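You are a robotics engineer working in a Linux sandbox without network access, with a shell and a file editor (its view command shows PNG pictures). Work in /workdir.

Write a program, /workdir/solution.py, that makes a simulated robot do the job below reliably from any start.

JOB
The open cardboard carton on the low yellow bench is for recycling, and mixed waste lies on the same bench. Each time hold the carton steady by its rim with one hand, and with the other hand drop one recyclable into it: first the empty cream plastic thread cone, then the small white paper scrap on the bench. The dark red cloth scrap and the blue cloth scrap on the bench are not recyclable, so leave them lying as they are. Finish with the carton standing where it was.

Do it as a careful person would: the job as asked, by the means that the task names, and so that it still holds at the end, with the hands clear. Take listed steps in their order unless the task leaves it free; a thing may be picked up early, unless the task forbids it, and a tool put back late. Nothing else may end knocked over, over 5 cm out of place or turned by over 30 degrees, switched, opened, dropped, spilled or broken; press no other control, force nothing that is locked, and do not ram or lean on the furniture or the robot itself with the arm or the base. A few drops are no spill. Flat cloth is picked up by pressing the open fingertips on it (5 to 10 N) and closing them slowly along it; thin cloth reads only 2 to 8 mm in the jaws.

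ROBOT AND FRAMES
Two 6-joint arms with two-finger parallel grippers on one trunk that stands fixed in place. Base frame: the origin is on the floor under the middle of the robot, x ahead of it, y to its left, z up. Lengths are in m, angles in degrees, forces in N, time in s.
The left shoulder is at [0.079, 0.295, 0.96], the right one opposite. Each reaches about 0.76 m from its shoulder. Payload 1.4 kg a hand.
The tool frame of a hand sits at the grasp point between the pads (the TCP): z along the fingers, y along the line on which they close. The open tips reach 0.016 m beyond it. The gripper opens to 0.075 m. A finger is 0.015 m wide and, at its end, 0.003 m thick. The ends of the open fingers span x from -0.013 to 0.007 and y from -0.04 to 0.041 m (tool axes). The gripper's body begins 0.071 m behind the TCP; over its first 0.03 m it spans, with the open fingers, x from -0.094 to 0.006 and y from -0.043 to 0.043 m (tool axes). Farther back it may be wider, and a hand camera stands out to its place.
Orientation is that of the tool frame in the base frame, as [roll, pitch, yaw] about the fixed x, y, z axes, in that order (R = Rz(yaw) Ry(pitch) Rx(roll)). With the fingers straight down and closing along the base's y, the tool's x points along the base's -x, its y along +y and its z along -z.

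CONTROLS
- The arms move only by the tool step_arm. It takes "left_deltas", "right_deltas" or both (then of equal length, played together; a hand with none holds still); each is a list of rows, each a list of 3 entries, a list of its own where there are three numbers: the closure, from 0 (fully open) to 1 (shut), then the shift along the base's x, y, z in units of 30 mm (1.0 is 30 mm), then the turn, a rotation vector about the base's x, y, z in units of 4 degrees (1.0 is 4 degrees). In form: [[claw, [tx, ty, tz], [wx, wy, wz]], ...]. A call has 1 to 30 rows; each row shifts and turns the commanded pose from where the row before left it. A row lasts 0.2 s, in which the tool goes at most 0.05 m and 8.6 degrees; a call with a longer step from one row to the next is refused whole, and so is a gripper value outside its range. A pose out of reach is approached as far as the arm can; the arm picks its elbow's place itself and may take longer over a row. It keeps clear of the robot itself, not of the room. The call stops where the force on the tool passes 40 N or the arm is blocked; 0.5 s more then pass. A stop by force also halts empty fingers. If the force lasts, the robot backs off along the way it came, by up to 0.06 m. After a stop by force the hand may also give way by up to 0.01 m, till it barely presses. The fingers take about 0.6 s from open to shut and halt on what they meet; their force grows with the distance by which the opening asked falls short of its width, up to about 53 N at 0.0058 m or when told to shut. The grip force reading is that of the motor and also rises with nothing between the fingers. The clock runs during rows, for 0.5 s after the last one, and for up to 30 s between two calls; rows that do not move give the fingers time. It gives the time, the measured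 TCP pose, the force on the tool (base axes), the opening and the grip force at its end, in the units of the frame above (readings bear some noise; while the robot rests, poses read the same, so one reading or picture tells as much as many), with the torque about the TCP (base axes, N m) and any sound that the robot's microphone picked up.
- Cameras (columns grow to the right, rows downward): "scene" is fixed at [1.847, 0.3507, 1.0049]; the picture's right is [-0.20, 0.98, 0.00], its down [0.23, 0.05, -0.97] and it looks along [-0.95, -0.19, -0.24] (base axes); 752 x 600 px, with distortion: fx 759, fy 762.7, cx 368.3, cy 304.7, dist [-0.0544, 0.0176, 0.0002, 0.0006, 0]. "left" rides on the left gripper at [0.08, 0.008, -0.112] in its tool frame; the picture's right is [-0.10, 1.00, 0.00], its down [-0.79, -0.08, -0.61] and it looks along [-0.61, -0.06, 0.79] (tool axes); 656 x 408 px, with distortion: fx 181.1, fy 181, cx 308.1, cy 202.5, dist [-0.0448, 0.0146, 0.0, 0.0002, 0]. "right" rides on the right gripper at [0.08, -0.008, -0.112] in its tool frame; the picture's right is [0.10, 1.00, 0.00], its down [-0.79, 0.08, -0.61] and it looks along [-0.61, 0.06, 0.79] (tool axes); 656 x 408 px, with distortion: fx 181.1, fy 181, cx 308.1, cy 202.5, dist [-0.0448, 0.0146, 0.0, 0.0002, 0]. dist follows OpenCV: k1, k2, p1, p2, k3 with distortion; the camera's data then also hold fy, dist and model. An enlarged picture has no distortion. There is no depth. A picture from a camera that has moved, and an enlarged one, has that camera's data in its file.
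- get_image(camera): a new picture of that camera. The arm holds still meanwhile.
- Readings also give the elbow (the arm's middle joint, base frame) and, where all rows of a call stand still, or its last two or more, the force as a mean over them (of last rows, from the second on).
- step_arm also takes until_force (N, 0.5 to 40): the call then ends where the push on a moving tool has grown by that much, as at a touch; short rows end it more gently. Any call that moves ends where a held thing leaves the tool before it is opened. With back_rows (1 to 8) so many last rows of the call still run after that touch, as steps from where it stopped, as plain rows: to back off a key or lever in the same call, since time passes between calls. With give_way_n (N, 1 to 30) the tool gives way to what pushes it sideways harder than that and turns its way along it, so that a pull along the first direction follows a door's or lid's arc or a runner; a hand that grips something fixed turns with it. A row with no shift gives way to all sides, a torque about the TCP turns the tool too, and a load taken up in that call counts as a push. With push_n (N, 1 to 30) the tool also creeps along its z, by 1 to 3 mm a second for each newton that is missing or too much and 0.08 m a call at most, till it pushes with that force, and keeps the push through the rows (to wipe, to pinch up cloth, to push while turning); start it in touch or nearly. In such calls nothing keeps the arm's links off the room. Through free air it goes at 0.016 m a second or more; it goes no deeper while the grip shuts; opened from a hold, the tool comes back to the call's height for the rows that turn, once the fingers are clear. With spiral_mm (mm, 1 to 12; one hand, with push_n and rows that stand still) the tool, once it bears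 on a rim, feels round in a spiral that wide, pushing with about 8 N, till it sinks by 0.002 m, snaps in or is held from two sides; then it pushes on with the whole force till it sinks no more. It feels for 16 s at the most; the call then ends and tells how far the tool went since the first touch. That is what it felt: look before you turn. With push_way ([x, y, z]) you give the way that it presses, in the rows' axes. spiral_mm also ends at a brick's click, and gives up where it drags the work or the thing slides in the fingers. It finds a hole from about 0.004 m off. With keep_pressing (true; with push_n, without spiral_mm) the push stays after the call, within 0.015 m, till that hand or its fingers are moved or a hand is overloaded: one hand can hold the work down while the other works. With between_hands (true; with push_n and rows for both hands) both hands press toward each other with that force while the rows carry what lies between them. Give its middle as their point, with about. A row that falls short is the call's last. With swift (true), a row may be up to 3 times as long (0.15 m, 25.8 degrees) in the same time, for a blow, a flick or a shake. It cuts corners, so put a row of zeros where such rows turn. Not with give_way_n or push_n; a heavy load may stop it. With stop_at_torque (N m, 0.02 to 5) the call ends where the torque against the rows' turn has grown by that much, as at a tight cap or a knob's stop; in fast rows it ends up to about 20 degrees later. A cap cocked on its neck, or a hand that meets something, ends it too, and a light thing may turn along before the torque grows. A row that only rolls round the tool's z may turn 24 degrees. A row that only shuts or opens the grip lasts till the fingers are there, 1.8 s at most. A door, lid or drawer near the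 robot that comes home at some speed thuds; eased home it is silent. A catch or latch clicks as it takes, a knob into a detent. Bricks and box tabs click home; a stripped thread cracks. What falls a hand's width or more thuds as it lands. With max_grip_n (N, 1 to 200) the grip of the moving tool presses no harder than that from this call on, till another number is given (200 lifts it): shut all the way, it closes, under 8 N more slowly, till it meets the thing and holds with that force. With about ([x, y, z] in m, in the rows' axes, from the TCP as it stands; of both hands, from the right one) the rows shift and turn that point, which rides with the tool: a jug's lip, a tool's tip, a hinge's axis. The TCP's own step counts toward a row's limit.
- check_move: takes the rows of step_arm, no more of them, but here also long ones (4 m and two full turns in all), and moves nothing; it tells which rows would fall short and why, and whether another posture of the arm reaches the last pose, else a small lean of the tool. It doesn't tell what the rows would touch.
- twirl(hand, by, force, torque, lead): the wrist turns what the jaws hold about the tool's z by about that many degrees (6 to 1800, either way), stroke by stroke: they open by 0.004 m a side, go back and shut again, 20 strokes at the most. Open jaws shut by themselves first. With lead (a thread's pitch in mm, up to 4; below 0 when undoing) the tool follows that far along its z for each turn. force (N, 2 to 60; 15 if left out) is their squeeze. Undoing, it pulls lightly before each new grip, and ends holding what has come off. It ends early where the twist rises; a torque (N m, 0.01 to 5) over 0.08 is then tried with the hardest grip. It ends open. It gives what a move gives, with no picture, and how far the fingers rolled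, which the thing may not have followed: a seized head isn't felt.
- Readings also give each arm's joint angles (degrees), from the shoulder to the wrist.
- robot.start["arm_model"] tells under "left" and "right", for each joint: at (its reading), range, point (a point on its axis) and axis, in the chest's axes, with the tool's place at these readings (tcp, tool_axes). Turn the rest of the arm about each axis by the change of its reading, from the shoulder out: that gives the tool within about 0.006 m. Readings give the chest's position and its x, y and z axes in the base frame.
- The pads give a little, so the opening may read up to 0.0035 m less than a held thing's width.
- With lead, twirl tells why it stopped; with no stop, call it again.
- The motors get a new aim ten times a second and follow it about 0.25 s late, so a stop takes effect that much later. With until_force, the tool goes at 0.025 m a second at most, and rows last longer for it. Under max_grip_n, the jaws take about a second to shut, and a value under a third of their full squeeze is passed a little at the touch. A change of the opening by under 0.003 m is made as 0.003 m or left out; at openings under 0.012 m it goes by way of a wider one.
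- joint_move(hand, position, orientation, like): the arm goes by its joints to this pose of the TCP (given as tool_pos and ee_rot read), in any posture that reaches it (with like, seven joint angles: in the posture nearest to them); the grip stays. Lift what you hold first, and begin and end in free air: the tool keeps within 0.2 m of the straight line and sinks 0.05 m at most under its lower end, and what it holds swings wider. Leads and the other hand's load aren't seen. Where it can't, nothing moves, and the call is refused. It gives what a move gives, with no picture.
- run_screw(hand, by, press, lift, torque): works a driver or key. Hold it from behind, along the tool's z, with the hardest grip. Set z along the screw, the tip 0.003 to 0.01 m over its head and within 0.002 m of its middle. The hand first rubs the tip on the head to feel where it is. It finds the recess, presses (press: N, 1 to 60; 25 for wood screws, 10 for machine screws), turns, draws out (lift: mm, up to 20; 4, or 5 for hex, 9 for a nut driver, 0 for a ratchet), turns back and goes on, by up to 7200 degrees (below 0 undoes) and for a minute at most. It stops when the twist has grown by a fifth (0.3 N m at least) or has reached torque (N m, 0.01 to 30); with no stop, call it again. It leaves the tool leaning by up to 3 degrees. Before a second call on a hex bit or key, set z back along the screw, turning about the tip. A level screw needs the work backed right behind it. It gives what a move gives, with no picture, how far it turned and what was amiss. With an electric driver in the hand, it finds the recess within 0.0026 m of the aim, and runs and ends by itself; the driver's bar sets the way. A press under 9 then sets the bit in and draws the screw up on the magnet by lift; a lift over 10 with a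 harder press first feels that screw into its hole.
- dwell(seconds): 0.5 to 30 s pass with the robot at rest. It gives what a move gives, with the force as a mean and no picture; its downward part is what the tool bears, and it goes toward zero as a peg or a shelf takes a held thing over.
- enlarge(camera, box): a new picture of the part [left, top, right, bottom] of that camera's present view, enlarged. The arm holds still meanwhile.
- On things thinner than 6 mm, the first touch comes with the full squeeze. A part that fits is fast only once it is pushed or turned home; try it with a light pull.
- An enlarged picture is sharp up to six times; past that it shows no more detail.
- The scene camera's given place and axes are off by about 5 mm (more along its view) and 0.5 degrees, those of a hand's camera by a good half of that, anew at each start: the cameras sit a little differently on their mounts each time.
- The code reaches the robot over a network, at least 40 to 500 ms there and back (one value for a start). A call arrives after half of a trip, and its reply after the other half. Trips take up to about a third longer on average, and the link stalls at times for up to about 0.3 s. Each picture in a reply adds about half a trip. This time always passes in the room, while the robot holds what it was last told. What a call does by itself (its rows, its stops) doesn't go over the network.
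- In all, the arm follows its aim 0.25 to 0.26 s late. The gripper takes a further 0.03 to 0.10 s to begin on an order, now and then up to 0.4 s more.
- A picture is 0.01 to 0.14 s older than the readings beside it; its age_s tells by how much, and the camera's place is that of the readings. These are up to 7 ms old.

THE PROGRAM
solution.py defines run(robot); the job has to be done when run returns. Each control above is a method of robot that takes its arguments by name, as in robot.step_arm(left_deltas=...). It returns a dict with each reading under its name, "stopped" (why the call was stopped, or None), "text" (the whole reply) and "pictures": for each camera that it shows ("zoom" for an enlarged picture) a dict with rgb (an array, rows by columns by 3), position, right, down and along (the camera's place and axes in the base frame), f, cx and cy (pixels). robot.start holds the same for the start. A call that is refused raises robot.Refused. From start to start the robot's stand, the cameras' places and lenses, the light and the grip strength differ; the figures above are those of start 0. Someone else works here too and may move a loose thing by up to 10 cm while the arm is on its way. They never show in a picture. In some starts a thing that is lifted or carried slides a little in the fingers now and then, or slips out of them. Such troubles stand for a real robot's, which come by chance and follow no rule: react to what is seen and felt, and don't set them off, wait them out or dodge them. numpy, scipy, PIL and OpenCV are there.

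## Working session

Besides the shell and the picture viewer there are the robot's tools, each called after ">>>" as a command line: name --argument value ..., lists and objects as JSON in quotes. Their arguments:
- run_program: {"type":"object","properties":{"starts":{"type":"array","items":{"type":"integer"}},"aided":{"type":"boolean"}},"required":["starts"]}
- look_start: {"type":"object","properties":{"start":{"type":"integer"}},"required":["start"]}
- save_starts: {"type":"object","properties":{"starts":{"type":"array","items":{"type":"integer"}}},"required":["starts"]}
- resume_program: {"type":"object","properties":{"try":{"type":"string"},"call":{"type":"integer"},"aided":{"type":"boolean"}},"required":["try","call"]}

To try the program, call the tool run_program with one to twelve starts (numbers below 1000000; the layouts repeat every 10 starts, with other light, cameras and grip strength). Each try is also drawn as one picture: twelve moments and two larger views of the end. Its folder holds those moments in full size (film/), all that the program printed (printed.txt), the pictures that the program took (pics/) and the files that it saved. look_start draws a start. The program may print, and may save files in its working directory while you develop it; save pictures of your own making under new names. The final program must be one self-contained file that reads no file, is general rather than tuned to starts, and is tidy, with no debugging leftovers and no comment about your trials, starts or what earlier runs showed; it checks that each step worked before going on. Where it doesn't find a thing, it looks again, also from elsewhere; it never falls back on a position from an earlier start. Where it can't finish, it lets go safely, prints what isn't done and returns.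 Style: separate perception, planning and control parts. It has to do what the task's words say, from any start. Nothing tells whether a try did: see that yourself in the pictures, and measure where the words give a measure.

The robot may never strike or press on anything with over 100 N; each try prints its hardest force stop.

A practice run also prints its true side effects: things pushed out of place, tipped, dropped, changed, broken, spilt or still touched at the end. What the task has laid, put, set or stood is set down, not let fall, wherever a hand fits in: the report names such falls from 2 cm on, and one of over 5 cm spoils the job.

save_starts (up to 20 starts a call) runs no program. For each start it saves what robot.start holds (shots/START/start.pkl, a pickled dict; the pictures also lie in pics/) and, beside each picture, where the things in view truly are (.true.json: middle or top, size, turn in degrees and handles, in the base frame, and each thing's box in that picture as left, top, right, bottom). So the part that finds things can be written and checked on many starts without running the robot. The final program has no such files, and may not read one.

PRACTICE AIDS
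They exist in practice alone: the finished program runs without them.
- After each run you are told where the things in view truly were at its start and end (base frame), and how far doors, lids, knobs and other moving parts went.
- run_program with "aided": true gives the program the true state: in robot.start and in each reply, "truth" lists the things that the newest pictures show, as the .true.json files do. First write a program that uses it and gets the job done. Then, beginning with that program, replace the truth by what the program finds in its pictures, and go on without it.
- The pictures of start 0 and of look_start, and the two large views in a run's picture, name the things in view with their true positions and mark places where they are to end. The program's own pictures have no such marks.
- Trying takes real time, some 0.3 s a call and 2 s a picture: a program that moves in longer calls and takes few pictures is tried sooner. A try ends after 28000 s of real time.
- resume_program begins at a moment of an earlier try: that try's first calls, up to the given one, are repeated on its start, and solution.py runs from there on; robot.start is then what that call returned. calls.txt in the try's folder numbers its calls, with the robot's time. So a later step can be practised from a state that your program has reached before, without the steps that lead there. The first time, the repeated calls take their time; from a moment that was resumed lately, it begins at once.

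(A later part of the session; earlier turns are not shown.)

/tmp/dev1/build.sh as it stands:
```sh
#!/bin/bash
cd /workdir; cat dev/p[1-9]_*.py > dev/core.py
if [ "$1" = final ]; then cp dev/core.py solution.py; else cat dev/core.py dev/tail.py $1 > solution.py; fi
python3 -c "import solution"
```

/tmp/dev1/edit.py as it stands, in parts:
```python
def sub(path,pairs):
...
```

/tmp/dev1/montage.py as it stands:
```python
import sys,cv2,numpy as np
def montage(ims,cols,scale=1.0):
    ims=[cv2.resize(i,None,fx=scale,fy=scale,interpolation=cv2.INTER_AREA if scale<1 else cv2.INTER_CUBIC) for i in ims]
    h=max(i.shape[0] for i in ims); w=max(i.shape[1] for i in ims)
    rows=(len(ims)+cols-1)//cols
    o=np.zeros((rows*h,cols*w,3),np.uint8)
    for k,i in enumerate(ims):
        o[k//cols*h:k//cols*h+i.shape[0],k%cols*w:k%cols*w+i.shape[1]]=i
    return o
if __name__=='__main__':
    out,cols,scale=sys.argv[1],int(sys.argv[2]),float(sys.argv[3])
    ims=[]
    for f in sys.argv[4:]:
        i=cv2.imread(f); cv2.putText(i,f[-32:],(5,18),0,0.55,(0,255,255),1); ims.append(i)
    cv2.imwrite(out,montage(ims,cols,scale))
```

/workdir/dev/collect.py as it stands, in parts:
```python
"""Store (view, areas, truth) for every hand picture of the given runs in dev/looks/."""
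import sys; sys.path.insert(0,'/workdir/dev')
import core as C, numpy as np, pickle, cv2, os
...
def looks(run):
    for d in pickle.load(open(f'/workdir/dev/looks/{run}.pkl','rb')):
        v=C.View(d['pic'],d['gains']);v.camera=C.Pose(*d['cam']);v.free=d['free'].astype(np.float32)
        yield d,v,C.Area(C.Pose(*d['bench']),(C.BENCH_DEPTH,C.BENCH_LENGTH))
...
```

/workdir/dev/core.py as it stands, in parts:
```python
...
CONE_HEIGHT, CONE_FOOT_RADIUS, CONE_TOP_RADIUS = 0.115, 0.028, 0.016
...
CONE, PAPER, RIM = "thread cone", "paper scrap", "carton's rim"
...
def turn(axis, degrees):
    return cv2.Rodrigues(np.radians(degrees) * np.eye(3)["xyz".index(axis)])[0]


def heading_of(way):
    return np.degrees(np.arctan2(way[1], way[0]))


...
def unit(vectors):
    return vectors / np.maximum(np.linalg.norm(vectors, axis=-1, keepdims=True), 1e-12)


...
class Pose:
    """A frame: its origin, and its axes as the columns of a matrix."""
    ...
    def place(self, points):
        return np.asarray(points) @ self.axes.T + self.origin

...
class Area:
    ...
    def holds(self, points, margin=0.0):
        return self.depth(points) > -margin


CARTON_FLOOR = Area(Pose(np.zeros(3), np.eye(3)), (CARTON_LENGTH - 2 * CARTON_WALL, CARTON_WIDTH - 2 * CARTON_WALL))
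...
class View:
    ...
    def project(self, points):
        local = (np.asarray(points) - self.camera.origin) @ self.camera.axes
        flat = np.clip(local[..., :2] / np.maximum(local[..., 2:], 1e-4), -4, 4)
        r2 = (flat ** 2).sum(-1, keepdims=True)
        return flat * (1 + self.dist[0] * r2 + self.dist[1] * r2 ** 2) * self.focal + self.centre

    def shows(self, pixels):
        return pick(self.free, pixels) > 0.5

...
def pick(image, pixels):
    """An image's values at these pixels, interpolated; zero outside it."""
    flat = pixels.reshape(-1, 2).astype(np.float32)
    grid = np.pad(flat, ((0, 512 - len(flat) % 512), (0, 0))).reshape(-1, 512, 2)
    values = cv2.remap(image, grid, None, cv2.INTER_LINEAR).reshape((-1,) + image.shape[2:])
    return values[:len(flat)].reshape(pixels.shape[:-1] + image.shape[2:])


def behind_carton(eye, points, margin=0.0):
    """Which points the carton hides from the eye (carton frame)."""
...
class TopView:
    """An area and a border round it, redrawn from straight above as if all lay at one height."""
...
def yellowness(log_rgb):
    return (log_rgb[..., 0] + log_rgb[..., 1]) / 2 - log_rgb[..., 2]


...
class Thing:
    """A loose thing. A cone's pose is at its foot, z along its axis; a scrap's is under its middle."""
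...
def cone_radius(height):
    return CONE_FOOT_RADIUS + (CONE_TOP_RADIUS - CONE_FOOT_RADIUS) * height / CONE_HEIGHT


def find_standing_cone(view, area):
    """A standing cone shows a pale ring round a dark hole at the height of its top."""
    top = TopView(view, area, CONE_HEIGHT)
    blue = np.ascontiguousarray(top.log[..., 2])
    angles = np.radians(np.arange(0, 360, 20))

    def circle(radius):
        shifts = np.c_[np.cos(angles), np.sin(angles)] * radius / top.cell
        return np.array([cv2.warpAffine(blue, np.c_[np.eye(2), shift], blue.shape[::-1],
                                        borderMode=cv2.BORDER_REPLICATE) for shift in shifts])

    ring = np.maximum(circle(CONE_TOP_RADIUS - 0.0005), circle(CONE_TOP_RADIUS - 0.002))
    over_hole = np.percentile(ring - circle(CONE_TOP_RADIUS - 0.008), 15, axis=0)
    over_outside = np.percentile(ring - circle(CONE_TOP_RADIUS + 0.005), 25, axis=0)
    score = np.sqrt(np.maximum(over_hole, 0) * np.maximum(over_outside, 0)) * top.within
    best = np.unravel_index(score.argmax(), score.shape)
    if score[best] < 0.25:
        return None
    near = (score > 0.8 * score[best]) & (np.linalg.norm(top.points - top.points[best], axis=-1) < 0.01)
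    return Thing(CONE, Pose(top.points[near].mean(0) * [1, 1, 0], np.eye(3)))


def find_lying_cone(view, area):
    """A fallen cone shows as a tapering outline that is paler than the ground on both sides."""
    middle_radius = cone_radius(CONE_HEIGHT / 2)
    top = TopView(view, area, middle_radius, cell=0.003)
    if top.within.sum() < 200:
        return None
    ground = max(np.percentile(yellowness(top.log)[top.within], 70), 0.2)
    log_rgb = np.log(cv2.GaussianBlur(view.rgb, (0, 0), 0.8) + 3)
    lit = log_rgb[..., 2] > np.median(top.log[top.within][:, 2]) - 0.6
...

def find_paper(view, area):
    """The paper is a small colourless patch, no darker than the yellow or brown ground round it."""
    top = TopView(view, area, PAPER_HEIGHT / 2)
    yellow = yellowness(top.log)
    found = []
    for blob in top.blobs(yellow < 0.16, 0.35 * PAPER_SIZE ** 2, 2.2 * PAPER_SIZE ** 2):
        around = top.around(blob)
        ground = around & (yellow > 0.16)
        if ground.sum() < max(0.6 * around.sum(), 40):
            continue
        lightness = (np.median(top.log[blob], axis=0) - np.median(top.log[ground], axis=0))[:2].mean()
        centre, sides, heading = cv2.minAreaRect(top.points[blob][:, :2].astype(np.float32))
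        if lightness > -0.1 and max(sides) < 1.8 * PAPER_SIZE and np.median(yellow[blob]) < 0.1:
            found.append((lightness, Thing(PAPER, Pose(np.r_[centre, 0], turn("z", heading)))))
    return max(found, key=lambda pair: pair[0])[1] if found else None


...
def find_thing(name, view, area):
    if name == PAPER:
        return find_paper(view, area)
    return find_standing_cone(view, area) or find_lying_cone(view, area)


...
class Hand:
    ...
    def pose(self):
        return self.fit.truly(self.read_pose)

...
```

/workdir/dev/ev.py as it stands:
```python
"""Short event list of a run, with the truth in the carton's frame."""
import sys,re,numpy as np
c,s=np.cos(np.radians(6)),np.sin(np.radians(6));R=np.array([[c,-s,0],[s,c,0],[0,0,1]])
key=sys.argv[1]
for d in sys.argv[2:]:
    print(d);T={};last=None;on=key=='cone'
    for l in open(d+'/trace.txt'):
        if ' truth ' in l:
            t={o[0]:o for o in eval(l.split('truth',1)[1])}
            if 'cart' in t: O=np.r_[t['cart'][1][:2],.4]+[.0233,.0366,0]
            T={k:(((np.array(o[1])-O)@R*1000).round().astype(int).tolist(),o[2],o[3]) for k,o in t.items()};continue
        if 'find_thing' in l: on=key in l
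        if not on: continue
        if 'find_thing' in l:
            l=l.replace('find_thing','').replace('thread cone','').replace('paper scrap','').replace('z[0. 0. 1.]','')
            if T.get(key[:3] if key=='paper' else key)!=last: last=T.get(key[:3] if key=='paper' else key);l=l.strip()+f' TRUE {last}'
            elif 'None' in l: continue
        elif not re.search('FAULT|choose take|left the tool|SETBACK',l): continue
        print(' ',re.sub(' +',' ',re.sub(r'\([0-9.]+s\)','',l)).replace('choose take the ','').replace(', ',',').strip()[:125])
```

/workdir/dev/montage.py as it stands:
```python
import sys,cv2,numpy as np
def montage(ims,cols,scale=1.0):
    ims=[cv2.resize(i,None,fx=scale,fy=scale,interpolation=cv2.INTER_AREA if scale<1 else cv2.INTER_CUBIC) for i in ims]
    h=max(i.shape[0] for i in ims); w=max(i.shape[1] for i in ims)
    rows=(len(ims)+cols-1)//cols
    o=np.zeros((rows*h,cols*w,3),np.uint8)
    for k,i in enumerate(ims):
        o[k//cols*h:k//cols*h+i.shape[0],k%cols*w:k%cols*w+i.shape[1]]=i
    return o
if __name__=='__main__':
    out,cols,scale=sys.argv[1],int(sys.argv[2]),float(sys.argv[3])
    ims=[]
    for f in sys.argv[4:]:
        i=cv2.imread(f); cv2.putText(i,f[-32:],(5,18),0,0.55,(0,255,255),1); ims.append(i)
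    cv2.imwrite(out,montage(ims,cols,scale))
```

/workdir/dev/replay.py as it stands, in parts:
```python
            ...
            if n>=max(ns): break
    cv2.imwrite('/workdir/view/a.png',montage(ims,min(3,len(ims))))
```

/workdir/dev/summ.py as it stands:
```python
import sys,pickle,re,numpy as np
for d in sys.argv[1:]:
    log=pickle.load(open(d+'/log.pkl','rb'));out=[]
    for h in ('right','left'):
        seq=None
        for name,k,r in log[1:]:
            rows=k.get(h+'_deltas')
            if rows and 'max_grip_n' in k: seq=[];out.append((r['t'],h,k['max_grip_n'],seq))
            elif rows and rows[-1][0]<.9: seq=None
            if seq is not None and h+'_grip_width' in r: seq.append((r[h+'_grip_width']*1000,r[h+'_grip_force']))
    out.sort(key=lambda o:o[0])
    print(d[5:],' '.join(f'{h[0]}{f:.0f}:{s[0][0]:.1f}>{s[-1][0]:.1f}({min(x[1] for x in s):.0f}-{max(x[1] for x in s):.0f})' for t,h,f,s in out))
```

>>> run_program --starts '[25,26,27,28]' --aided true

```text
start 25: the program ran to its end; ended at 326 s after 166 calls; force stops 0; side effects: none; picture: runs/014_start25/film.png
truly, at the start (base frame, m): open thread carton middle [0.472, 0.028, 0.501], turned -84.0 degrees; empty thread cone middle [0.43, -0.13, 0.457], turned -90.0 degrees; paper scrap middle [0.42, 0.22, 0.404], turned -90.0 degrees; cloth scrap middle [0.54, 0.25, 0.403], turned -90.0 degrees; cloth scrap middle [0.579, 0.18, 0.403], turned -90.0 degrees; coverstitch machine stitch dial middle [0.37, 0.5, 0.88], turned to 70.0 degrees (shut 0.0, open 140.0); coverstitch machine third tension knob middle [0.31, 0.509, 0.999], turned to 90.0 degrees (shut 0.0, open 180.0); coverstitch machine looper cover middle [0.24, 0.478, 0.772], turned to 0.0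 degrees (shut 0.0, open 85.0); coverstitch machine power switch middle [0.4, 0.39, 0.639], turned to 0.0 degrees (shut 0.0, open 90.0); coverstitch machine second tension knob middle [0.26, 0.509, 1.002], turned to 90.0 degrees (shut 0.0, open 180.0); coverstitch machine first tension knob middle [0.21, 0.509, 1.005], turned to 90.0 degrees (shut 0.0, open 180.0); coverstitch machine hand wheel middle [0.447, 0.57, 0.93], turned to -0.0 degrees (shut 0.0, open 360.0); coverstitch machine needle bar middle [0.12, 0.55, 0.886], slid to 0.0 (shut 0.0, open 0.024); coverstitch machine presser foot middle [0.12, 0.565, 0.863], slid to 0.012 (shut 0.0, open 0.012)
truly, at the end (base frame, m): open thread carton middle [0.471, 0.03, 0.501], turned -84.0 degrees; empty thread cone middle [0.563, 0.064, 0.461], turned -49.0 degrees; paper scrap middle [0.528, 0.094, 0.408], turned -116.0 degrees; cloth scrap middle [0.54, 0.25, 0.403], turned -90.0 degrees; cloth scrap middle [0.579, 0.18, 0.403], turned -90.0 degrees; coverstitch machine power switch middle [0.4, 0.39, 0.639], turned to 0.0 degrees (shut 0.0, open 90.0); coverstitch machine looper cover middle [0.24, 0.478, 0.772], turned to 0.0 degrees (shut 0.0, open 85.0); coverstitch machine stitch dial middle [0.37, 0.5, 0.88], turned to 70.0 degrees (shut 0.0, open 140.0); coverstitch machine hand wheel middle [0.447, 0.57, 0.93], turned to -0.0 degrees (shut 0.0, open 360.0); coverstitch machine third tension knob middle [0.31, 0.509, 0.999], turned to 90.0 degrees (shut 0.0, open 180.0); coverstitch machine second tension knob middle [0.26, 0.509, 1.002], turned to 90.0 degrees (shut 0.0, open 180.0); bundle bench middle [0.495, 0.035, 0.29], turned -90.0 degrees; coverstitch machine first tension knob middle [0.21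, 0.509, 1.005], turned to 90.0 degrees (shut 0.0, open 180.0)
truly, parts that move: coverstitch machine stitch dial turns from 0 (shut) to 140 (open) degrees: 70 at the start, 70 to 70 on the way, 70 at the end; coverstitch machine third tension knob turns from 0 (shut) to 180 (open) degrees: 90 at the start, 90 to 90 on the way, 90 at the end; coverstitch machine looper cover turns from 0 (shut) to 85 (open) degrees: 0 at the start, 0 to 0 on the way, 0 at the end; coverstitch machine power switch turns from 0 (shut) to 90 (open) degrees: 0 at the start, 0 to 0 on the way, 0 at the end; coverstitch machine second tension knob turns from 0 (shut) to 180 (open) degrees: 90 at the start, 90 to 90 on the way, 90 at the end; coverstitch machine first tension knob turns from 0 (shut) to 180 (open) degrees: 90 at the start, 90 to 90 on the way, 90 at the end; coverstitch machine hand wheel turns from 0 (shut) to 360 (open) degrees: -0 at the start, -0 to -0 on the way, -0 at the end; coverstitch machine needle bar slides from 0 (shut) to 24 (open) mm: 0 at the start, 0 to 0 on the way, 0 at the end
Starting over with the thread cone: let go for a test.
Starting over with the thread cone: let go for a test.
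Starting over with the thread cone: there is no clear pose within reach to take the thread cone.
Starting over with the paper scrap: let go for a test.
Starting over with the paper scrap: let go for a test.

start 26: the program ran to its end; ended at 272 s after 160 calls; force stops 0; side effects: none; picture: runs/014_start26/film.png
truly, at the start (base frame, m): open thread carton middle [0.422, 0.028, 0.501], turned -84.0 degrees; empty thread cone middle [0.38, -0.13, 0.457], turned -90.0 degrees; paper scrap middle [0.37, 0.22, 0.404], turned -90.0 degrees; cloth scrap middle [0.49, 0.25, 0.403], turned -90.0 degrees; cloth scrap middle [0.529, 0.18, 0.403], turned -90.0 degrees; coverstitch machine power switch middle [0.35, 0.39, 0.639], turned to 0.0 degrees (shut 0.0, open 90.0); coverstitch machine stitch dial middle [0.32, 0.5, 0.88], turned to 70.0 degrees (shut 0.0, open 140.0); coverstitch machine looper cover middle [0.19, 0.478, 0.772], turned to 0.0 degrees (shut 0.0, open 85.0); coverstitch machine third tension knob middle [0.26, 0.509, 0.999], turned to 90.0 degrees (shut 0.0, open 180.0); coverstitch machine second tension knob middle [0.21, 0.509, 1.002], turned to 90.0 degrees (shut 0.0, open 180.0); coverstitch machine hand wheel middle [0.397, 0.57, 0.93], turned to -0.0 degrees (shut 0.0, open 360.0); coverstitch machine first tension knob middle [0.16, 0.509, 1.005], turned to 90.0 degrees (shut 0.0, open 180.0); coverstitch machine needle bar middle [0.07, 0.55, 0.886], slid to 0.0 (shut 0.0, open 0.024)
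truly, at the end (base frame, m): open thread carton middle [0.422, 0.029, 0.501], turned -84.0 degrees; empty thread cone middle [0.417, 0.096, 0.427], turned -121.0 degrees; paper scrap middle [0.509, 0.074, 0.408], turned -119.0 degrees; cloth scrap middle [0.49, 0.25, 0.403], turned -90.0 degrees; cloth scrap middle [0.529, 0.18, 0.403], turned -90.0 degrees; coverstitch machine power switch middle [0.35, 0.39, 0.639], turned to 0.0 degrees (shut 0.0, open 90.0); coverstitch machine looper cover middle [0.19, 0.478, 0.772], turned to 0.0 degrees (shut 0.0, open 85.0); coverstitch machine stitch dial middle [0.32, 0.5, 0.88], turned to 70.0 degrees (shut 0.0, open 140.0); coverstitch machine hand wheel middle [0.397, 0.57, 0.93], turned to -0.0 degrees (shut 0.0, open 360.0); coverstitch machine third tension knob middle [0.26, 0.509, 0.999], turned to 90.0 degrees (shut 0.0, open 180.0); coverstitch machine second tension knob middle [0.21, 0.509, 1.002], turned to 90.0 degrees (shut 0.0, open 180.0); bundle bench middle [0.445, 0.035, 0.29], turned -90.0 degrees; coverstitch machine first tension knob middle [0.16, 0.509, 1.005], turned to 90.0 degrees (shut 0.0, open 180.0)
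truly, parts that move: coverstitch machine power switch turns from 0 (shut) to 90 (open) degrees: 0 at the start, 0 to 0 on the way, 0 at the end; coverstitch machine stitch dial turns from 0 (shut) to 140 (open) degrees: 70 at the start, 70 to 70 on the way, 70 at the end; coverstitch machine looper cover turns from 0 (shut) to 85 (open) degrees: 0 at the start, 0 to 0 on the way, 0 at the end; coverstitch machine third tension knob turns from 0 (shut) to 180 (open) degrees: 90 at the start, 90 to 90 on the way, 90 at the end; coverstitch machine second tension knob turns from 0 (shut) to 180 (open) degrees: 90 at the start, 90 to 90 on the way, 90 at the end; coverstitch machine hand wheel turns from 0 (shut) to 360 (open) degrees: -0 at the start, -0 to -0 on the way, -0 at the end; coverstitch machine first tension knob turns from 0 (shut) to 180 (open) degrees: 90 at the start, 90 to 90 on the way, 90 at the end; coverstitch machine needle bar slides from 0 (shut) to 24 (open) mm: 0 at the start, 0 to 0 on the way, 0 at the end
Starting over with the thread cone: let go for a test.
Starting over with the thread cone: let go for a test.
Starting over with the paper scrap: let go for a test.
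Starting over with the paper scrap: let go for a test.

start 27: the program ran to its end; ended at 350 s after 162 calls; force stops 0; side effects: none; picture: runs/014_start27/film.png
truly, at the start (base frame, m): open thread carton middle [0.522, 0.028, 0.501], turned -84.0 degrees; empty thread cone middle [0.48, -0.13, 0.457], turned -90.0 degrees; paper scrap middle [0.47, 0.22, 0.404], turned -90.0 degrees; cloth scrap middle [0.59, 0.25, 0.403], turned -90.0 degrees; cloth scrap middle [0.629, 0.18, 0.403], turned -90.0 degrees; coverstitch machine stitch dial middle [0.42, 0.5, 0.88], turned to 70.0 degrees (shut 0.0, open 140.0); coverstitch machine looper cover middle [0.29, 0.478, 0.772], turned to 0.0 degrees (shut 0.0, open 85.0); coverstitch machine third tension knob middle [0.36, 0.509, 0.999], turned to 90.0 degrees (shut 0.0, open 180.0); coverstitch machine second tension knob middle [0.31, 0.509, 1.002], turned to 90.0 degrees (shut 0.0, open 180.0); coverstitch machine first tension knob middle [0.26, 0.509, 1.005], turned to 90.0 degrees (shut 0.0, open 180.0); coverstitch machine power switch middle [0.45, 0.39, 0.639], turned to 0.0 degrees (shut 0.0, open 90.0); coverstitch machine hand wheel middle [0.497, 0.57, 0.93], turned to -0.0 degrees (shut 0.0, open 360.0)
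truly, at the end (base frame, m): open thread carton middle [0.522, 0.029, 0.501], turned -84.0 degrees; empty thread cone middle [0.436, -0.062, 0.423], turned -132.0 degrees; paper scrap middle [0.62, 0.071, 0.408], turned -113.0 degrees; cloth scrap middle [0.59, 0.25, 0.403], turned -90.0 degrees; cloth scrap middle [0.629, 0.18, 0.403], turned -90.0 degrees; coverstitch machine power switch middle [0.45, 0.39, 0.639], turned to 0.0 degrees (shut 0.0, open 90.0); coverstitch machine looper cover middle [0.29, 0.478, 0.772], turned to 0.0 degrees (shut 0.0, open 85.0); coverstitch machine stitch dial middle [0.42, 0.5, 0.88], turned to 70.0 degrees (shut 0.0, open 140.0); coverstitch machine third tension knob middle [0.36, 0.509, 0.999], turned to 90.0 degrees (shut 0.0, open 180.0); coverstitch machine hand wheel middle [0.497, 0.57, 0.93], turned to -0.0 degrees (shut 0.0, open 360.0); coverstitch machine second tension knob middle [0.31, 0.509, 1.002], turned to 90.0 degrees (shut 0.0, open 180.0); bundle bench middle [0.545, 0.035, 0.29], turned -90.0 degrees; coverstitch machine first tension knob middle [0.26, 0.509, 1.005], turned to 90.0 degrees (shut 0.0, open 180.0)
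truly, parts that move: coverstitch machine stitch dial turns from 0 (shut) to 140 (open) degrees: 70 at the start, 70 to 70 on the way, 70 at the end; coverstitch machine looper cover turns from 0 (shut) to 85 (open) degrees: 0 at the start, 0 to 0 on the way, 0 at the end; coverstitch machine third tension knob turns from 0 (shut) to 180 (open) degrees: 90 at the start, 90 to 90 on the way, 90 at the end; coverstitch machine second tension knob turns from 0 (shut) to 180 (open) degrees: 90 at the start, 90 to 90 on the way, 90 at the end; coverstitch machine first tension knob turns from 0 (shut) to 180 (open) degrees: 90 at the start, 90 to 90 on the way, 90 at the end; coverstitch machine power switch turns from 0 (shut) to 90 (open) degrees: 0 at the start, 0 to 0 on the way, 0 at the end; coverstitch machine hand wheel turns from 0 (shut) to 360 (open) degrees: -0 at the start, -0 to -0 on the way, -0 at the end
Starting over with the thread cone: let go for a test.
Starting over with the thread cone: the thread cone is no longer seen where it was.
Starting over with the thread cone: there is no clear pose within reach to take the thread cone.
Starting over with the thread cone: the thread cone is no longer seen where it was.
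Starting over with the thread cone: there is no clear pose within reach to take the thread cone.
Starting over with the thread cone: the thread cone is no longer seen where it was.
Starting over with the thread cone: the thread cone is no longer seen where it was.
FAILED the thread cone could not be brought into the carton
Starting over with the paper scrap: let go for a test.
Starting over with the paper scrap: let go for a test.

start 28: the program ran to its end; ended at 408 s after 229 calls; force stops 0; side effects: cone empty on the floor; picture: runs/014_start28/film.png
truly, at the start (base frame, m): open thread carton middle [0.472, 0.028, 0.501], turned -84.0 degrees; empty thread cone middle [0.43, -0.13, 0.457], turned -90.0 degrees; paper scrap middle [0.42, 0.22, 0.404], turned -90.0 degrees; cloth scrap middle [0.54, 0.25, 0.403], turned -90.0 degrees; cloth scrap middle [0.579, 0.18, 0.403], turned -90.0 degrees; coverstitch machine power switch middle [0.4, 0.39, 0.639], turned to 0.0 degrees (shut 0.0, open 90.0); coverstitch machine stitch dial middle [0.37, 0.5, 0.88], turned to 70.0 degrees (shut 0.0, open 140.0); coverstitch machine looper cover middle [0.24, 0.478, 0.772], turned to 0.0 degrees (shut 0.0, open 85.0); coverstitch machine third tension knob middle [0.31, 0.509, 0.999], turned to 90.0 degrees (shut 0.0, open 180.0); coverstitch machine second tension knob middle [0.26, 0.509, 1.002], turned to 90.0 degrees (shut 0.0, open 180.0); coverstitch machine first tension knob middle [0.21, 0.509, 1.005], turned to 90.0 degrees (shut 0.0, open 180.0); coverstitch machine hand wheel middle [0.447, 0.57, 0.93], turned to -0.0 degrees (shut 0.0, open 360.0)
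truly, at the end (base frame, m): open thread carton middle [0.471, 0.033, 0.501], turned -85.0 degrees; paper scrap middle [0.555, 0.081, 0.408], turned -116.0 degrees; cloth scrap middle [0.54, 0.25, 0.403], turned -90.0 degrees; cloth scrap middle [0.579, 0.18, 0.403], turned -90.0 degrees; coverstitch machine power switch middle [0.4, 0.39, 0.639], turned to 0.0 degrees (shut 0.0, open 90.0); coverstitch machine looper cover middle [0.24, 0.478, 0.772], turned to 0.0 degrees (shut 0.0, open 85.0); coverstitch machine stitch dial middle [0.37, 0.5, 0.88], turned to 70.0 degrees (shut 0.0, open 140.0); coverstitch machine third tension knob middle [0.31, 0.509, 0.999], turned to 90.0 degrees (shut 0.0, open 180.0); coverstitch machine hand wheel middle [0.447, 0.57, 0.93], turned to -0.0 degrees (shut 0.0, open 360.0); coverstitch machine second tension knob middle [0.26, 0.509, 1.002], turned to 90.0 degrees (shut 0.0, open 180.0); bundle bench middle [0.495, 0.035, 0.29], turned -90.0 degrees; coverstitch machine first tension knob middle [0.21, 0.509, 1.005], turned to 90.0 degrees (shut 0.0, open 180.0); coverstitch machine needle bar middle [0.12, 0.55, 0.886], slid to 0.0 (shut 0.0, open 0.024)
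truly, parts that move: coverstitch machine power switch turns from 0 (shut) to 90 (open) degrees: 0 at the start, 0 to 0 on the way, 0 at the end; coverstitch machine stitch dial turns from 0 (shut) to 140 (open) degrees: 70 at the start, 70 to 70 on the way, 70 at the end; coverstitch machine looper cover turns from 0 (shut) to 85 (open) degrees: 0 at the start, 0 to 0 on the way, 0 at the end; coverstitch machine third tension knob turns from 0 (shut) to 180 (open) degrees: 90 at the start, 90 to 90 on the way, 90 at the end; coverstitch machine second tension knob turns from 0 (shut) to 180 (open) degrees: 90 at the start, 90 to 90 on the way, 90 at the end; coverstitch machine first tension knob turns from 0 (shut) to 180 (open) degrees: 90 at the start, 90 to 90 on the way, 90 at the end; coverstitch machine hand wheel turns from 0 (shut) to 360 (open) degrees: -0 at the start, -0 to -0 on the way, -0 at the end; coverstitch machine needle bar slides from 0 (shut) to 24 (open) mm: 0 at the start, 0 to 0 on the way, 0 at the end
Starting over with the thread cone: let go for a test.
Starting over with the thread cone: let go for a test.
Starting over with the thread cone: the thread cone is no longer seen where it was.
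Starting over with the thread cone: there is no clear pose within reach to take the thread cone.
Starting over with the thread cone: the thread cone is no longer seen where it was.
FAILED the thread cone is not found
Starting over with the paper scrap: let go for a test.
Starting over with the paper scrap: let go for a test.
```

```bash
cd /workdir; python3 dev/ev.py cone runs/014_start2[5-8] | sed 's/ 0\. \]/]/' | cut -c1-100; python3 dev/summ.py runs/014_start2[5-8] | cut -c1-330; python3 dev/ev.py paper runs/014_start2[5-8] | grep -E "FAULT|paper scrap:" | cut -c1-80
```

```text
runs/014_start25
  #4 bench [ -83.7 -187.3] TRUE ([-85,-187,57],-90.0,0)
  thread cone: [ -85 -188 87] h33 t38 l5.0 open 0.06 gap [0.014]
  #19 bench [ -87.4 -186.7]
  FAULT thread cone 8 of 19 [ -52 -194 295] h33 t36 l5.4
  #32 bench [ -72.8 -223.8] TRUE ([-73,-223,57],-105.0,0)
  thread cone: [ -75 -224 79] h13 t24 l0.0 open 0.07 gap [0.023]
  #35 bench [ -75.1 -221.9]
  FAULT thread cone 3 of 21 [ -68 -225 177] h13 t23 l0.2
  #48 bench [ 109.7 -194.8 28. ] LY-84 TRUE ([-82,-232,57],-104.0,0)
  #50 bench [ 108.6 -209.6 28. ] LY-84
  choose SETBACK there is no clear pose within reach to take the thread cone
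  #53 bench [ -82.8 -232.6]
  thread cone: [ -85 -232 79] h-3 t31 l0.0 open 0.06 gap [0.019]
  #56 bench [ -85.2 -231.6]
  #75 inside [71. -8.5] TRUE ([66,-8,61],-49.0,0)
runs/014_start26
  #4 bench [ -84.8 -186.3] TRUE ([-85,-187,57],-90.0,0)
  thread cone: [ -86 -187 79] h21 t38 l12.0 open 0.06 gap [0.012]
  #19 bench [ -86.9 -187.]
  FAULT thread cone 3 of 20 [ -84 -194 180] h25 t35 l8.2
  #32 bench [ -97.8 -198.1] TRUE ([-98,-197,57],-70.0,0)
  thread cone: [ -99 -199 79] h21 t31 l5.0 open 0.06 gap [0.016]
  #35 bench [-100. -197.6]
  FAULT thread cone 4 of 21 [ -93 -205 204] h20 t30 l5.0
  #48 bench [ -96.6 -206.2] TRUE ([-98,-205,57],-55.0,0)
  thread cone: [ -98 -207 79] h19 t31 l0.0 open 0.06 gap [0.017]
  #51 bench [ -99.2 -205.2]
  #70 inside [41.4 14.3 28. ] LY162 TRUE ([-25,34,27],-120.0,96)
runs/014_start27
  #4 bench [ -84.4 -186.9] TRUE ([-85,-187,57],-90.0,0)
  thread cone: [ -86 -188 87] h31 t38 l5.0 open 0.06 gap [0.013]
  #21 bench [ -86.4 -186.7] TRUE ([-85,-186,57],-90.0,0)
  FAULT thread cone 9 of 18 [ -48 -191 317] h30 t36 l5.4
  #34 bench [ 102.3 -230.2 28. ] LY-78 TRUE ([-122,-113,23],-132.0,96)
  #39 bench [ 94.5 -305.7 28. ] LY72 TRUE ([-122,-114,23],-132.0,96)
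  #41 bench [ 102.3 -226. 28. ] LY-90
  choose SETBACK there is no clear pose within reach to take the thread cone
  #44 bench [ 92. -304.3 28. ] LY66
  #49 bench [ -72.6 -160.2 28. ] LY138
  #51 bench [ -86. -148.3 28. ] LY138
  thread cone: [-126 -112 36] h150 t-20 l-30.0 open 0.065 gap [0.004]
  #55 bench [ -74.5 -155.4 28. ] LY138
  choose SETBACK there is no clear pose within reach to take the thread cone
  #60 bench [ 91.7 -299.9 28. ] LY66
  #65 bench [ 94.7 -306.3 28. ] LY72
  #70 bench [ 6. 216.1 28. ] LY54
runs/014_start28
  #4 bench [ -84.8 -186.8] TRUE ([-85,-187,57],-90.0,0)
  thread cone: [ -86 -188 87] h34 t38 l5.0 open 0.06 gap [0.013]
  #19 bench [ -85.9 -189.3] TRUE ([-84,-187,57],-90.0,0)
  FAULT thread cone 9 of 19 [ -43 -196 317] h31 t30 l0.7
  #32 bench [ -62.7 -242.5] TRUE ([-64,-243,57],-89.0,0)
  thread cone: [ -64 -242 79] h-4 t31 l0.0 open 0.06 gap [0.017]
  #35 bench [ -66.9 -243.1]
  FAULT thread cone 12 of 20 [ -41 -162 323] h11 t33 l0.8
  #48 bench [123. 198.7 28. ] LY138 TRUE ([34,-418,-377],-146.0,96)
  choose SETBACK there is no clear pose within reach to look at the bench
  #65 bench None TRUE None
  #67 bench [-134.3 -268.8 28. ] LY-78
  choose SETBACK there is no clear pose within reach to look at the bench
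  #85 bench [106.4 200.3 28. ] LY138 TRUE ([34,-421,-377],-146.0,96)
  choose SETBACK there is no clear pose within reach to take the thread cone
  #87 bench [106.4 200.5 28. ] LY138
  choose SETBACK there is no clear pose within reach to look at the bench
  #105 bench None TRUE None
  #122 bench None TRUE ([34,-423,-377],-146.0,96)
  #125 inside None TRUE None
014_start25 l8:2.9>2.9(8-9) r10:37.9>37.9(10-11) r10:39.5>39.5(10-10) r10:39.7>39.7(8-8) r8:22.1>22.2(5-7) l5:30.7>30.7(4-5) l5:30.6>30.6(4-4) l5:30.1>30.1(6-7)
014_start26 l8:2.7>2.7(7-8) r10:41.3>41.0(7-8) r10:40.2>40.2(10-11) r10:41.0>40.6(6-8) r8:21.8>21.5(7-10) l5:30.4>30.4(3-4) l5:30.0>30.0(6-7) l5:30.4>30.4(5-6)
014_start27 l8:2.9>2.9(7-8) r10:38.0>37.4(7-9) r8:20.5>20.7(5-6) l5:30.6>30.4(5-6) l5:30.6>30.3(3-5) l5:30.0>29.3(2-6)
014_start28 l8:3.1>3.1(8-8) r10:39.1>39.8(6-8) r10:40.5>40.5(8-8) r8:21.8>21.8(9-9) l8:3.1>3.1(7-8) r8:19.7>19.7(5-5) r8:22.1>22.4(4-6) l5:30.6>30.6(4-5) l5:30.6>29.9(4-8) l5:30.3>29.6(4-7)
  paper scrap: [-62 162 16] h-6 t15 l0.0 open 0.06 gap [0.021]
  FAULT paper scrap 9 of 20 [-15 165 165] h-6 t15 l0.5
  paper scrap: [-30 164 16] h-6 t15 l0.0 open 0.06 gap [0.023]
  FAULT paper scrap 6 of 20 [ -4 165 165] h-6 t15 l0.4
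  paper scrap: [-13 166 16] h-6 t15 l0.0 open 0.06 gap [0.025]
  paper scrap: [-62 162 16] h-6 t15 l0.0 open 0.06 gap [0.021]
  FAULT paper scrap 5 of 19 [-46 167 145] h-6 t14 l0.3
  paper scrap: [-54 168 16] h-6 t15 l0.0 open 0.06 gap [0.028]
  FAULT paper scrap 8 of 19 [-22 169 205] h-6 t14 l0.3
  paper scrap: [-32 169 16] h-6 t15 l0.0 open 0.06 gap [0.028]
  paper scrap: [-62 163 16] h-6 t15 l0.0 open 0.06 gap [0.022]
  FAULT paper scrap 5 of 20 [-19 165 86] h-6 t13 l0.6
  paper scrap: [-26 167 16] h-6 t15 l0.0 open 0.06 gap [0.026]
  FAULT paper scrap 6 of 18 [ -7 170 165] h-6 t14 l0.0
  paper scrap: [-16 171 16] h-6 t21 l0.0 open 0.06 gap [0.031]
  paper scrap: [-65 154 16] h3 t15 l0.0 open 0.06 gap [0.02]
  FAULT paper scrap 7 of 18 [-41 157 185] h3 t14 l0.4
  paper scrap: [-48 158 16] h-6 t15 l0.0 open 0.06 gap [0.018]
  FAULT paper scrap 10 of 18 [ -8 163 244] h-6 t13 l0.6
  paper scrap: [-14 163 17] h-6 t9 l0.0 open 0.06 gap [0.022]
```

```bash
cd /workdir; time python3 dev/collect.py 14.25 14.26 14.27 14.28 11.20 11.21 11.22 11.23 11.24 8.1 8.5 8.6 8.8 8.9 8.11 8.12 8.13 8.14 7.0 7.2 7.3 7.7 2>&1 | tail -3
```

```text
[('14.25', 23), ('14.26', 21), ('14.27', 30), ('14.28', 42), ('11.20', 37), ('11.21', 37), ('11.22', 40), ('11.23', 29), ('11.24', 36), ('8.1', 11), ('8.5', 12), ('8.6', 11), ('8.8', 11), ('8.9', 11), ('8.11', 11), ('8.12', 13), ('8.13', 11), ('8.14', 11), ('7.0', 11), ('7.2', 11), ('7.3', 11), ('7.7', 11)]
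real	5m35.586s
user	10m43.002s
sys	0m2.722s
```

```bash
cd /workdir; cat > dev/show.py <<'EOF'
"""show.py 14.25:48,50 ... -> view/a.png with the bench outline and the cone as found."""
import sys; sys.path.insert(0,'/workdir/dev')
import core as C, numpy as np, cv2
from collect import looks
from montage import montage
ims=[]
for a in sys.argv[1:]:
    run,ns=a.split(':');ns=list(map(int,ns.split(',')))
    for d,v,B in looks(run):
        if d['n'] not in ns: continue
        im=np.ascontiguousarray(d['pic']['rgb'][...,::-1])
        t=np.linspace(-1,1,30);P=np.r_[[(s*.14,x*.29,0) for s in (1,-1) for x in t],[(x*.14,s*.29,0) for s in (1,-1) for x in t[::2]]]
        for q in v.project(B.pose.place(P)): cv2.circle(im,tuple(map(int,q)),1,(255,0,0),-1)
        c=C.find_thing(C.CONE,v,B)
        if c:
            q=v.project(c.pose.place([[0,0,0],[0,0,.115]])).astype(int);cv2.arrowedLine(im,tuple(q[0]),tuple(q[1]),(255,0,255),1)
        im=im[:300,70:550].copy();cv2.putText(im,f'{run}#{d["n"]}',(5,292),0,.5,(0,255,255));ims.append(im)
cv2.imwrite('/workdir/view/a.png',montage(ims,min(3,len(ims))))
EOF
python3 dev/show.py 14.25:48 14.27:34,49,51 14.28:48,67
```

```text
(no output)
```

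View /workdir/view/a.png

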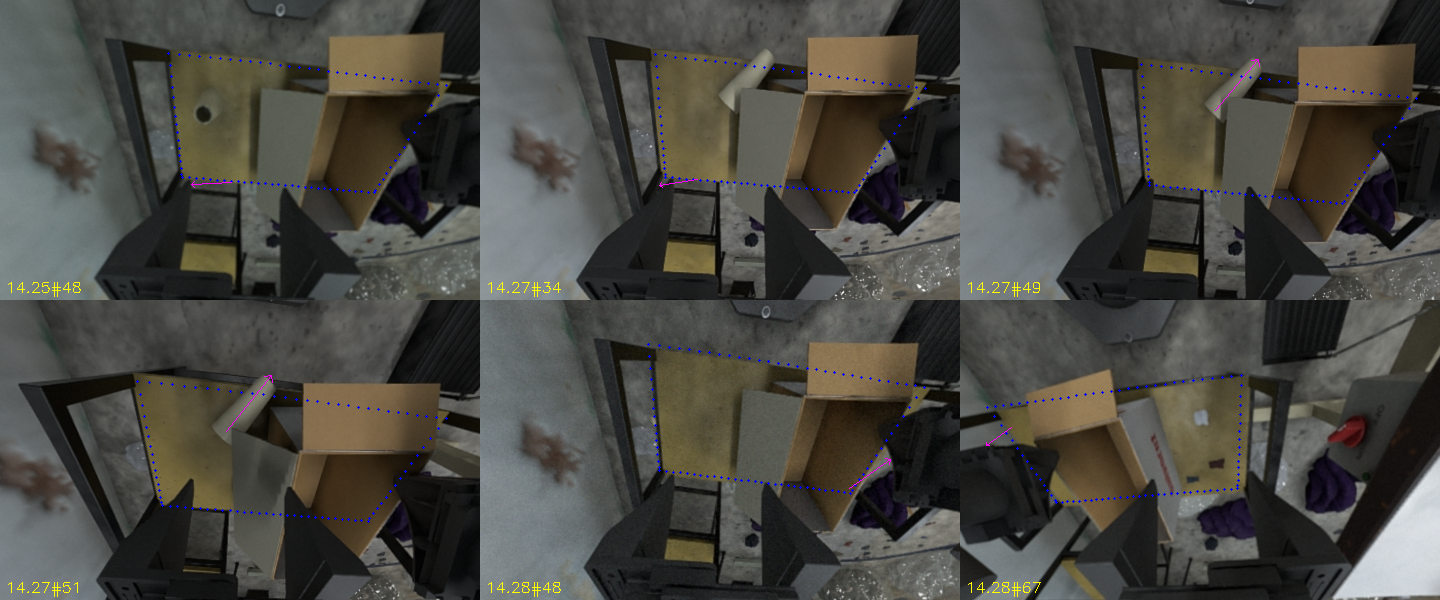

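```bash
cd /workdir; cat > /tmp/s.py <<'EOF'
import sys,glob; sys.path.insert(0,'/workdir/dev')
import core as C, numpy as np, cv2
from collect import looks
np.set_printoptions(precision=2,suppress=True,linewidth=190)
S={}
for f in sorted(glob.glob('/workdir/dev/looks/*.pkl')):
    for d,v,B in looks(f.split('/')[-1][:-4]):
        if C.CONE not in d['truth']: continue
        p,yaw,tilt=d['truth'][C.CONE]
        if not 0<p[2]<.07 or C.behind_carton(v.camera.origin,p[None],.015)[0] or not v.shows(v.project(p[None]))[0]: continue
        ins=C.CARTON_FLOOR.holds(p);A=C.CARTON_FLOOR if ins else B
        if not ins and d['side']=='left': continue
        top=C.TopView(v,A,0,.003)
        if top.within.sum()<200: continue
        P=p+np.random.default_rng(0).uniform(-.009,.009,(30,3))
        c=np.median(np.log(C.pick(v.rgb,v.project(P))+3),0)
        L=top.log[top.within];y=C.yellowness(L);g=np.median(L[y>np.median(y)],0)
        F=top.log[top.seen&~A.holds(top.points,.012)];F=F[F[:,2]>g[2]-.3] if len(F) else F
        S.setdefault(('in' if ins else 'bench','lying' if tilt>45 else 'up'),[]).append([C.yellowness(c),C.yellowness(g),C.yellowness(c)/C.yellowness(g),c[2]-g[2],c[0]-g[0],np.percentile(C.yellowness(F),70) if len(F) else 0])
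print('coneY groundY ratio dBlue dRed floorY')
for k,a in S.items(): print(k,len(a));print(np.percentile(a,[0,10,50,90,100],axis=0))
EOF
python3 /tmp/s.py
```

```text
coneY groundY ratio dBlue dRed floorY
('bench', 'up') 67
[[ 0.16  0.49  0.29 -1.02 -1.07  0.07]
 [ 0.18  0.5   0.34 -0.58 -0.9   0.07]
 [ 0.21  0.54  0.37 -0.06 -0.5   0.08]
 [ 0.23  0.59  0.46  0.22 -0.16  0.09]
 [ 0.46  0.6   0.89  0.65  0.28  0.1 ]]
('in', 'lying') 13
[[0.17 0.47 0.3  0.4  0.03 0.  ]
 [0.17 0.5  0.31 0.49 0.09 0.  ]
 [0.18 0.54 0.34 0.96 0.5  0.  ]
 [0.23 0.56 0.42 1.27 0.79 0.  ]
 [0.27 0.58 0.48 1.41 0.93 0.  ]]
('in', 'up') 40
[[ 0.29  0.46  0.58 -0.76 -0.47  0.  ]
 [ 0.31  0.48  0.63 -0.45 -0.39  0.  ]
 [ 0.52  0.54  0.96 -0.17 -0.24  0.  ]
 [ 0.72  0.62  1.31  0.   -0.08  0.  ]
 [ 0.86  0.65  1.57  0.1  -0.02  0.  ]]
('bench', 'lying') 4
[[ 0.15  0.57  0.25  0.12 -0.4   0.08]
 [ 0.15  0.57  0.25  0.14 -0.38  0.08]
 [ 0.16  0.6   0.26  0.38 -0.11  0.09]
 [ 0.17  0.62  0.28  0.96  0.5   0.09]
 [ 0.17  0.63  0.29  1.12  0.67  0.1 ]]
```

```bash
cd /workdir; cat > /tmp/e.py <<'EOF'
import sys; sys.path.insert(0,'/workdir/dev')
from edit import sub
sub('p3_things.py',[
('''    over_outside = np.percentile(ring - circle(CONE_TOP_RADIUS + 0.005), 25, axis=0)
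''','''    outside = np.minimum(circle(CONE_TOP_RADIUS + 0.005), circle(CONE_TOP_RADIUS + 0.009))
    over_outside = np.percentile(ring - outside, 25, axis=0)
'''),
("    if score[best] < 0.25:","    DEBUG['ring'] = (score[best], top.points[best])\n    if score[best] < 0.25:"),
(("def find_lying_cone(view, area):","def find_paper("),'''DEBUG = {}
def find_lying_cone(view, area):
    """A fallen cone shows as a tapering cream patch with other colours all round it."""
    top = TopView(view, area, cone_radius(CONE_HEIGHT / 2), cell=0.003)
    if top.within.sum() < 200:
        return None
    log_rgb = np.log(cv2.GaussianBlur(view.rgb, (0, 0), 0.8) + 3)
    lit = log_rgb[..., 2] > np.median(top.log[top.within][:, 2]) - 0.5
    cream = (lit * np.interp(yellowness(log_rgb), (0.09, 0.14, 0.3, 0.42), (0, 1, 1, 0))).astype(np.float32)

    def creamness(points):
        pixels = view.project(points)
        seen = view.shows(pixels) & ~behind_carton(view.camera.origin, points, 0.003)
        return np.where(seen, pick(cream, pixels), 0.3)

    spots = top.points[top.within & (cv2.blur(creamness(top.points), (7, 7)) > 0.5)]
    if not len(spots):
        return None
    stations = np.linspace(-0.45, 0.45, 10)[:, None] * CONE_HEIGHT
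    ends = np.array([[-0.66], [-0.6], [0.58], [0.64]]) * CONE_HEIGHT
    radii = cone_radius(stations + CONE_HEIGHT / 2)
    dip = np.degrees(np.arctan((CONE_FOOT_RADIUS - CONE_TOP_RADIUS) / CONE_HEIGHT))
    found = []
    for heading in range(0, 360, 6):
        axes = turn("z", heading) @ turn("y", 90 + dip)
        axis = axes[:, 2]
        line = spots[:, None] + stations * axis
        across = unit(np.cross(axis, line - view.camera.origin))
        inside = [line + side * (radii - 0.005) * across for side in (-1, 0, 1)]
        outside = [line + side * (radii + 0.005) * across for side in (-1, 1)] + [spots[:, None] + ends * axis] * 2
        score = creamness(np.hstack(inside)).mean(1) - creamness(np.hstack(outside)).mean(1)
        found.append((score.max(), Pose(spots[score.argmax()] - axis * CONE_HEIGHT / 2, axes)))
    score, pose = max(found, key=lambda pair: pair[0])
    DEBUG['ly'] = (score, Thing(CONE, pose))
    return Thing(CONE, pose) if score > 0.5 else None


'''),
])
EOF
python3 /tmp/e.py && dev/build.sh && cat > dev/t8.py <<'EOF'
import sys,glob; sys.path.insert(0,'/workdir/dev')
import core as C, numpy as np, cv2
from collect import looks
cv2.setNumThreads(1)
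np.set_printoptions(precision=2,suppress=True,linewidth=190)
def one(run):
    out=[]
    for d,v,B in looks(run):
        if C.CONE not in d['truth']: continue
        p,yaw,tilt=d['truth'][C.CONE]
        ins=C.CARTON_FLOOR.holds(d['at'],-.02)
        if not ins and abs(d['at'][1])<.1: continue
        A=C.CARTON_FLOOR if ins else B
        there=0<p[2]<.07 and C.CARTON_FLOOR.holds(p)==ins and (ins or np.sign(p[1])==np.sign(d['at'][1]))
        C.DEBUG.clear();C.find_standing_cone(v,A);C.find_lying_cone(v,A)
        s,q=C.DEBUG['ring'];e=np.linalg.norm((q-p)[:2]);tag=f'{run}#{d["n"]}{"i" if ins else ""}'
        out.append(('ring true' if there and tilt<45 else 'ring false',s,f'{tag}'+(f'({e*1000:.0f})' if there and tilt<45 else '')))
        s,t=C.DEBUG.get('ly',(0,None))
        if there and tilt>45: out.append(('ly true',s,tag+(f'({np.linalg.norm((t.middle-p)[:2])*1000:.0f},h{C.heading_of(t.pose.axes[:,2]):.0f})' if t else '')))
        else: out.append(('ly standing' if there else 'ly false',s,tag))
    return out
if __name__=='__main__':
    import multiprocessing as mp
    R=sum(mp.Pool(2).map(one,[f.split('/')[-1][:-4] for f in sorted(glob.glob('/workdir/dev/looks/*.pkl'))],1),[])
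    for k,n in (('ring true',10),('ring false',8),('ly true',40),('ly false',8),('ly standing',4)):
        L=sorted([r for r in R if r[0]==k],key=lambda r:r[1]*(1 if 'true' in k else -1));print(k,len(L),' '.join(f'{r[2]}:{r[1]:.2f}' for r in L[:n]))
EOF
time python3 dev/t8.py
```

```text
ring true 93 8.5#75i(124):0.03 8.5#78i(51):0.03 14.25#50(172):0.10 14.25#48(1):0.37 14.25#32(0):0.38 14.28#35(4):0.46 14.25#56(4):0.47 14.25#35(3):0.48 14.28#32(1):0.51 8.9#4(2):0.53
ring false 247 11.20#66:0.47 11.20#71:0.44 11.20#56:0.43 11.20#76:0.41 11.22#64:0.40 11.20#61:0.38 11.21#50:0.37 11.22#59:0.35
ly true 27 11.23#142i:0.00 14.27#36:0.00 14.27#62:0.00 14.27#41(235,h126):0.08 14.27#46(238,h60):0.11 14.27#67(231,h36):0.11 14.27#49(9,h126):0.63 14.27#34(8,h126):0.64 14.27#39(9,h126):0.64 14.27#44(4,h132):0.65 14.27#65(9,h126):0.65 14.27#60(8,h126):0.66 14.27#70(7,h126):0.67 14.27#51(2,h132):0.68 11.23#145i(5,h180):0.86 14.26#70i(6,h162):0.87 8.6#35i(3,h-168):0.92 14.26#158i(6,h162):0.92 8.6#74i(6,h-168):0.93 11.23#153i(5,h180):0.97 7.0#37i(6,h168):0.98 11.23#156i(5,h180):0.98 7.0#75i(2,h168):0.99 11.23#71i(2,h180):1.00 14.27#55(7,h138):1.00 11.23#134i(2,h180):1.00 11.23#131i(2,h180):1.00
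ly false 220 8.9#40:0.59 8.12#39:0.59 11.22#104:0.59 11.20#81:0.59 14.28#105:0.58 14.26#131:0.58 11.23#73:0.58 11.22#99:0.58
ly standing 93 14.25#56:0.84 14.28#35:0.83 14.25#35:0.80 14.26#51:0.77
real	1m37.880s
user	3m9.922s
sys	0m1.093s
```

```bash
cd /workdir; python3 dev/show.py 11.20:66 11.22:64 11.21:50 8.9:40 8.5:75 14.25:50
```

```text
(no output)
```

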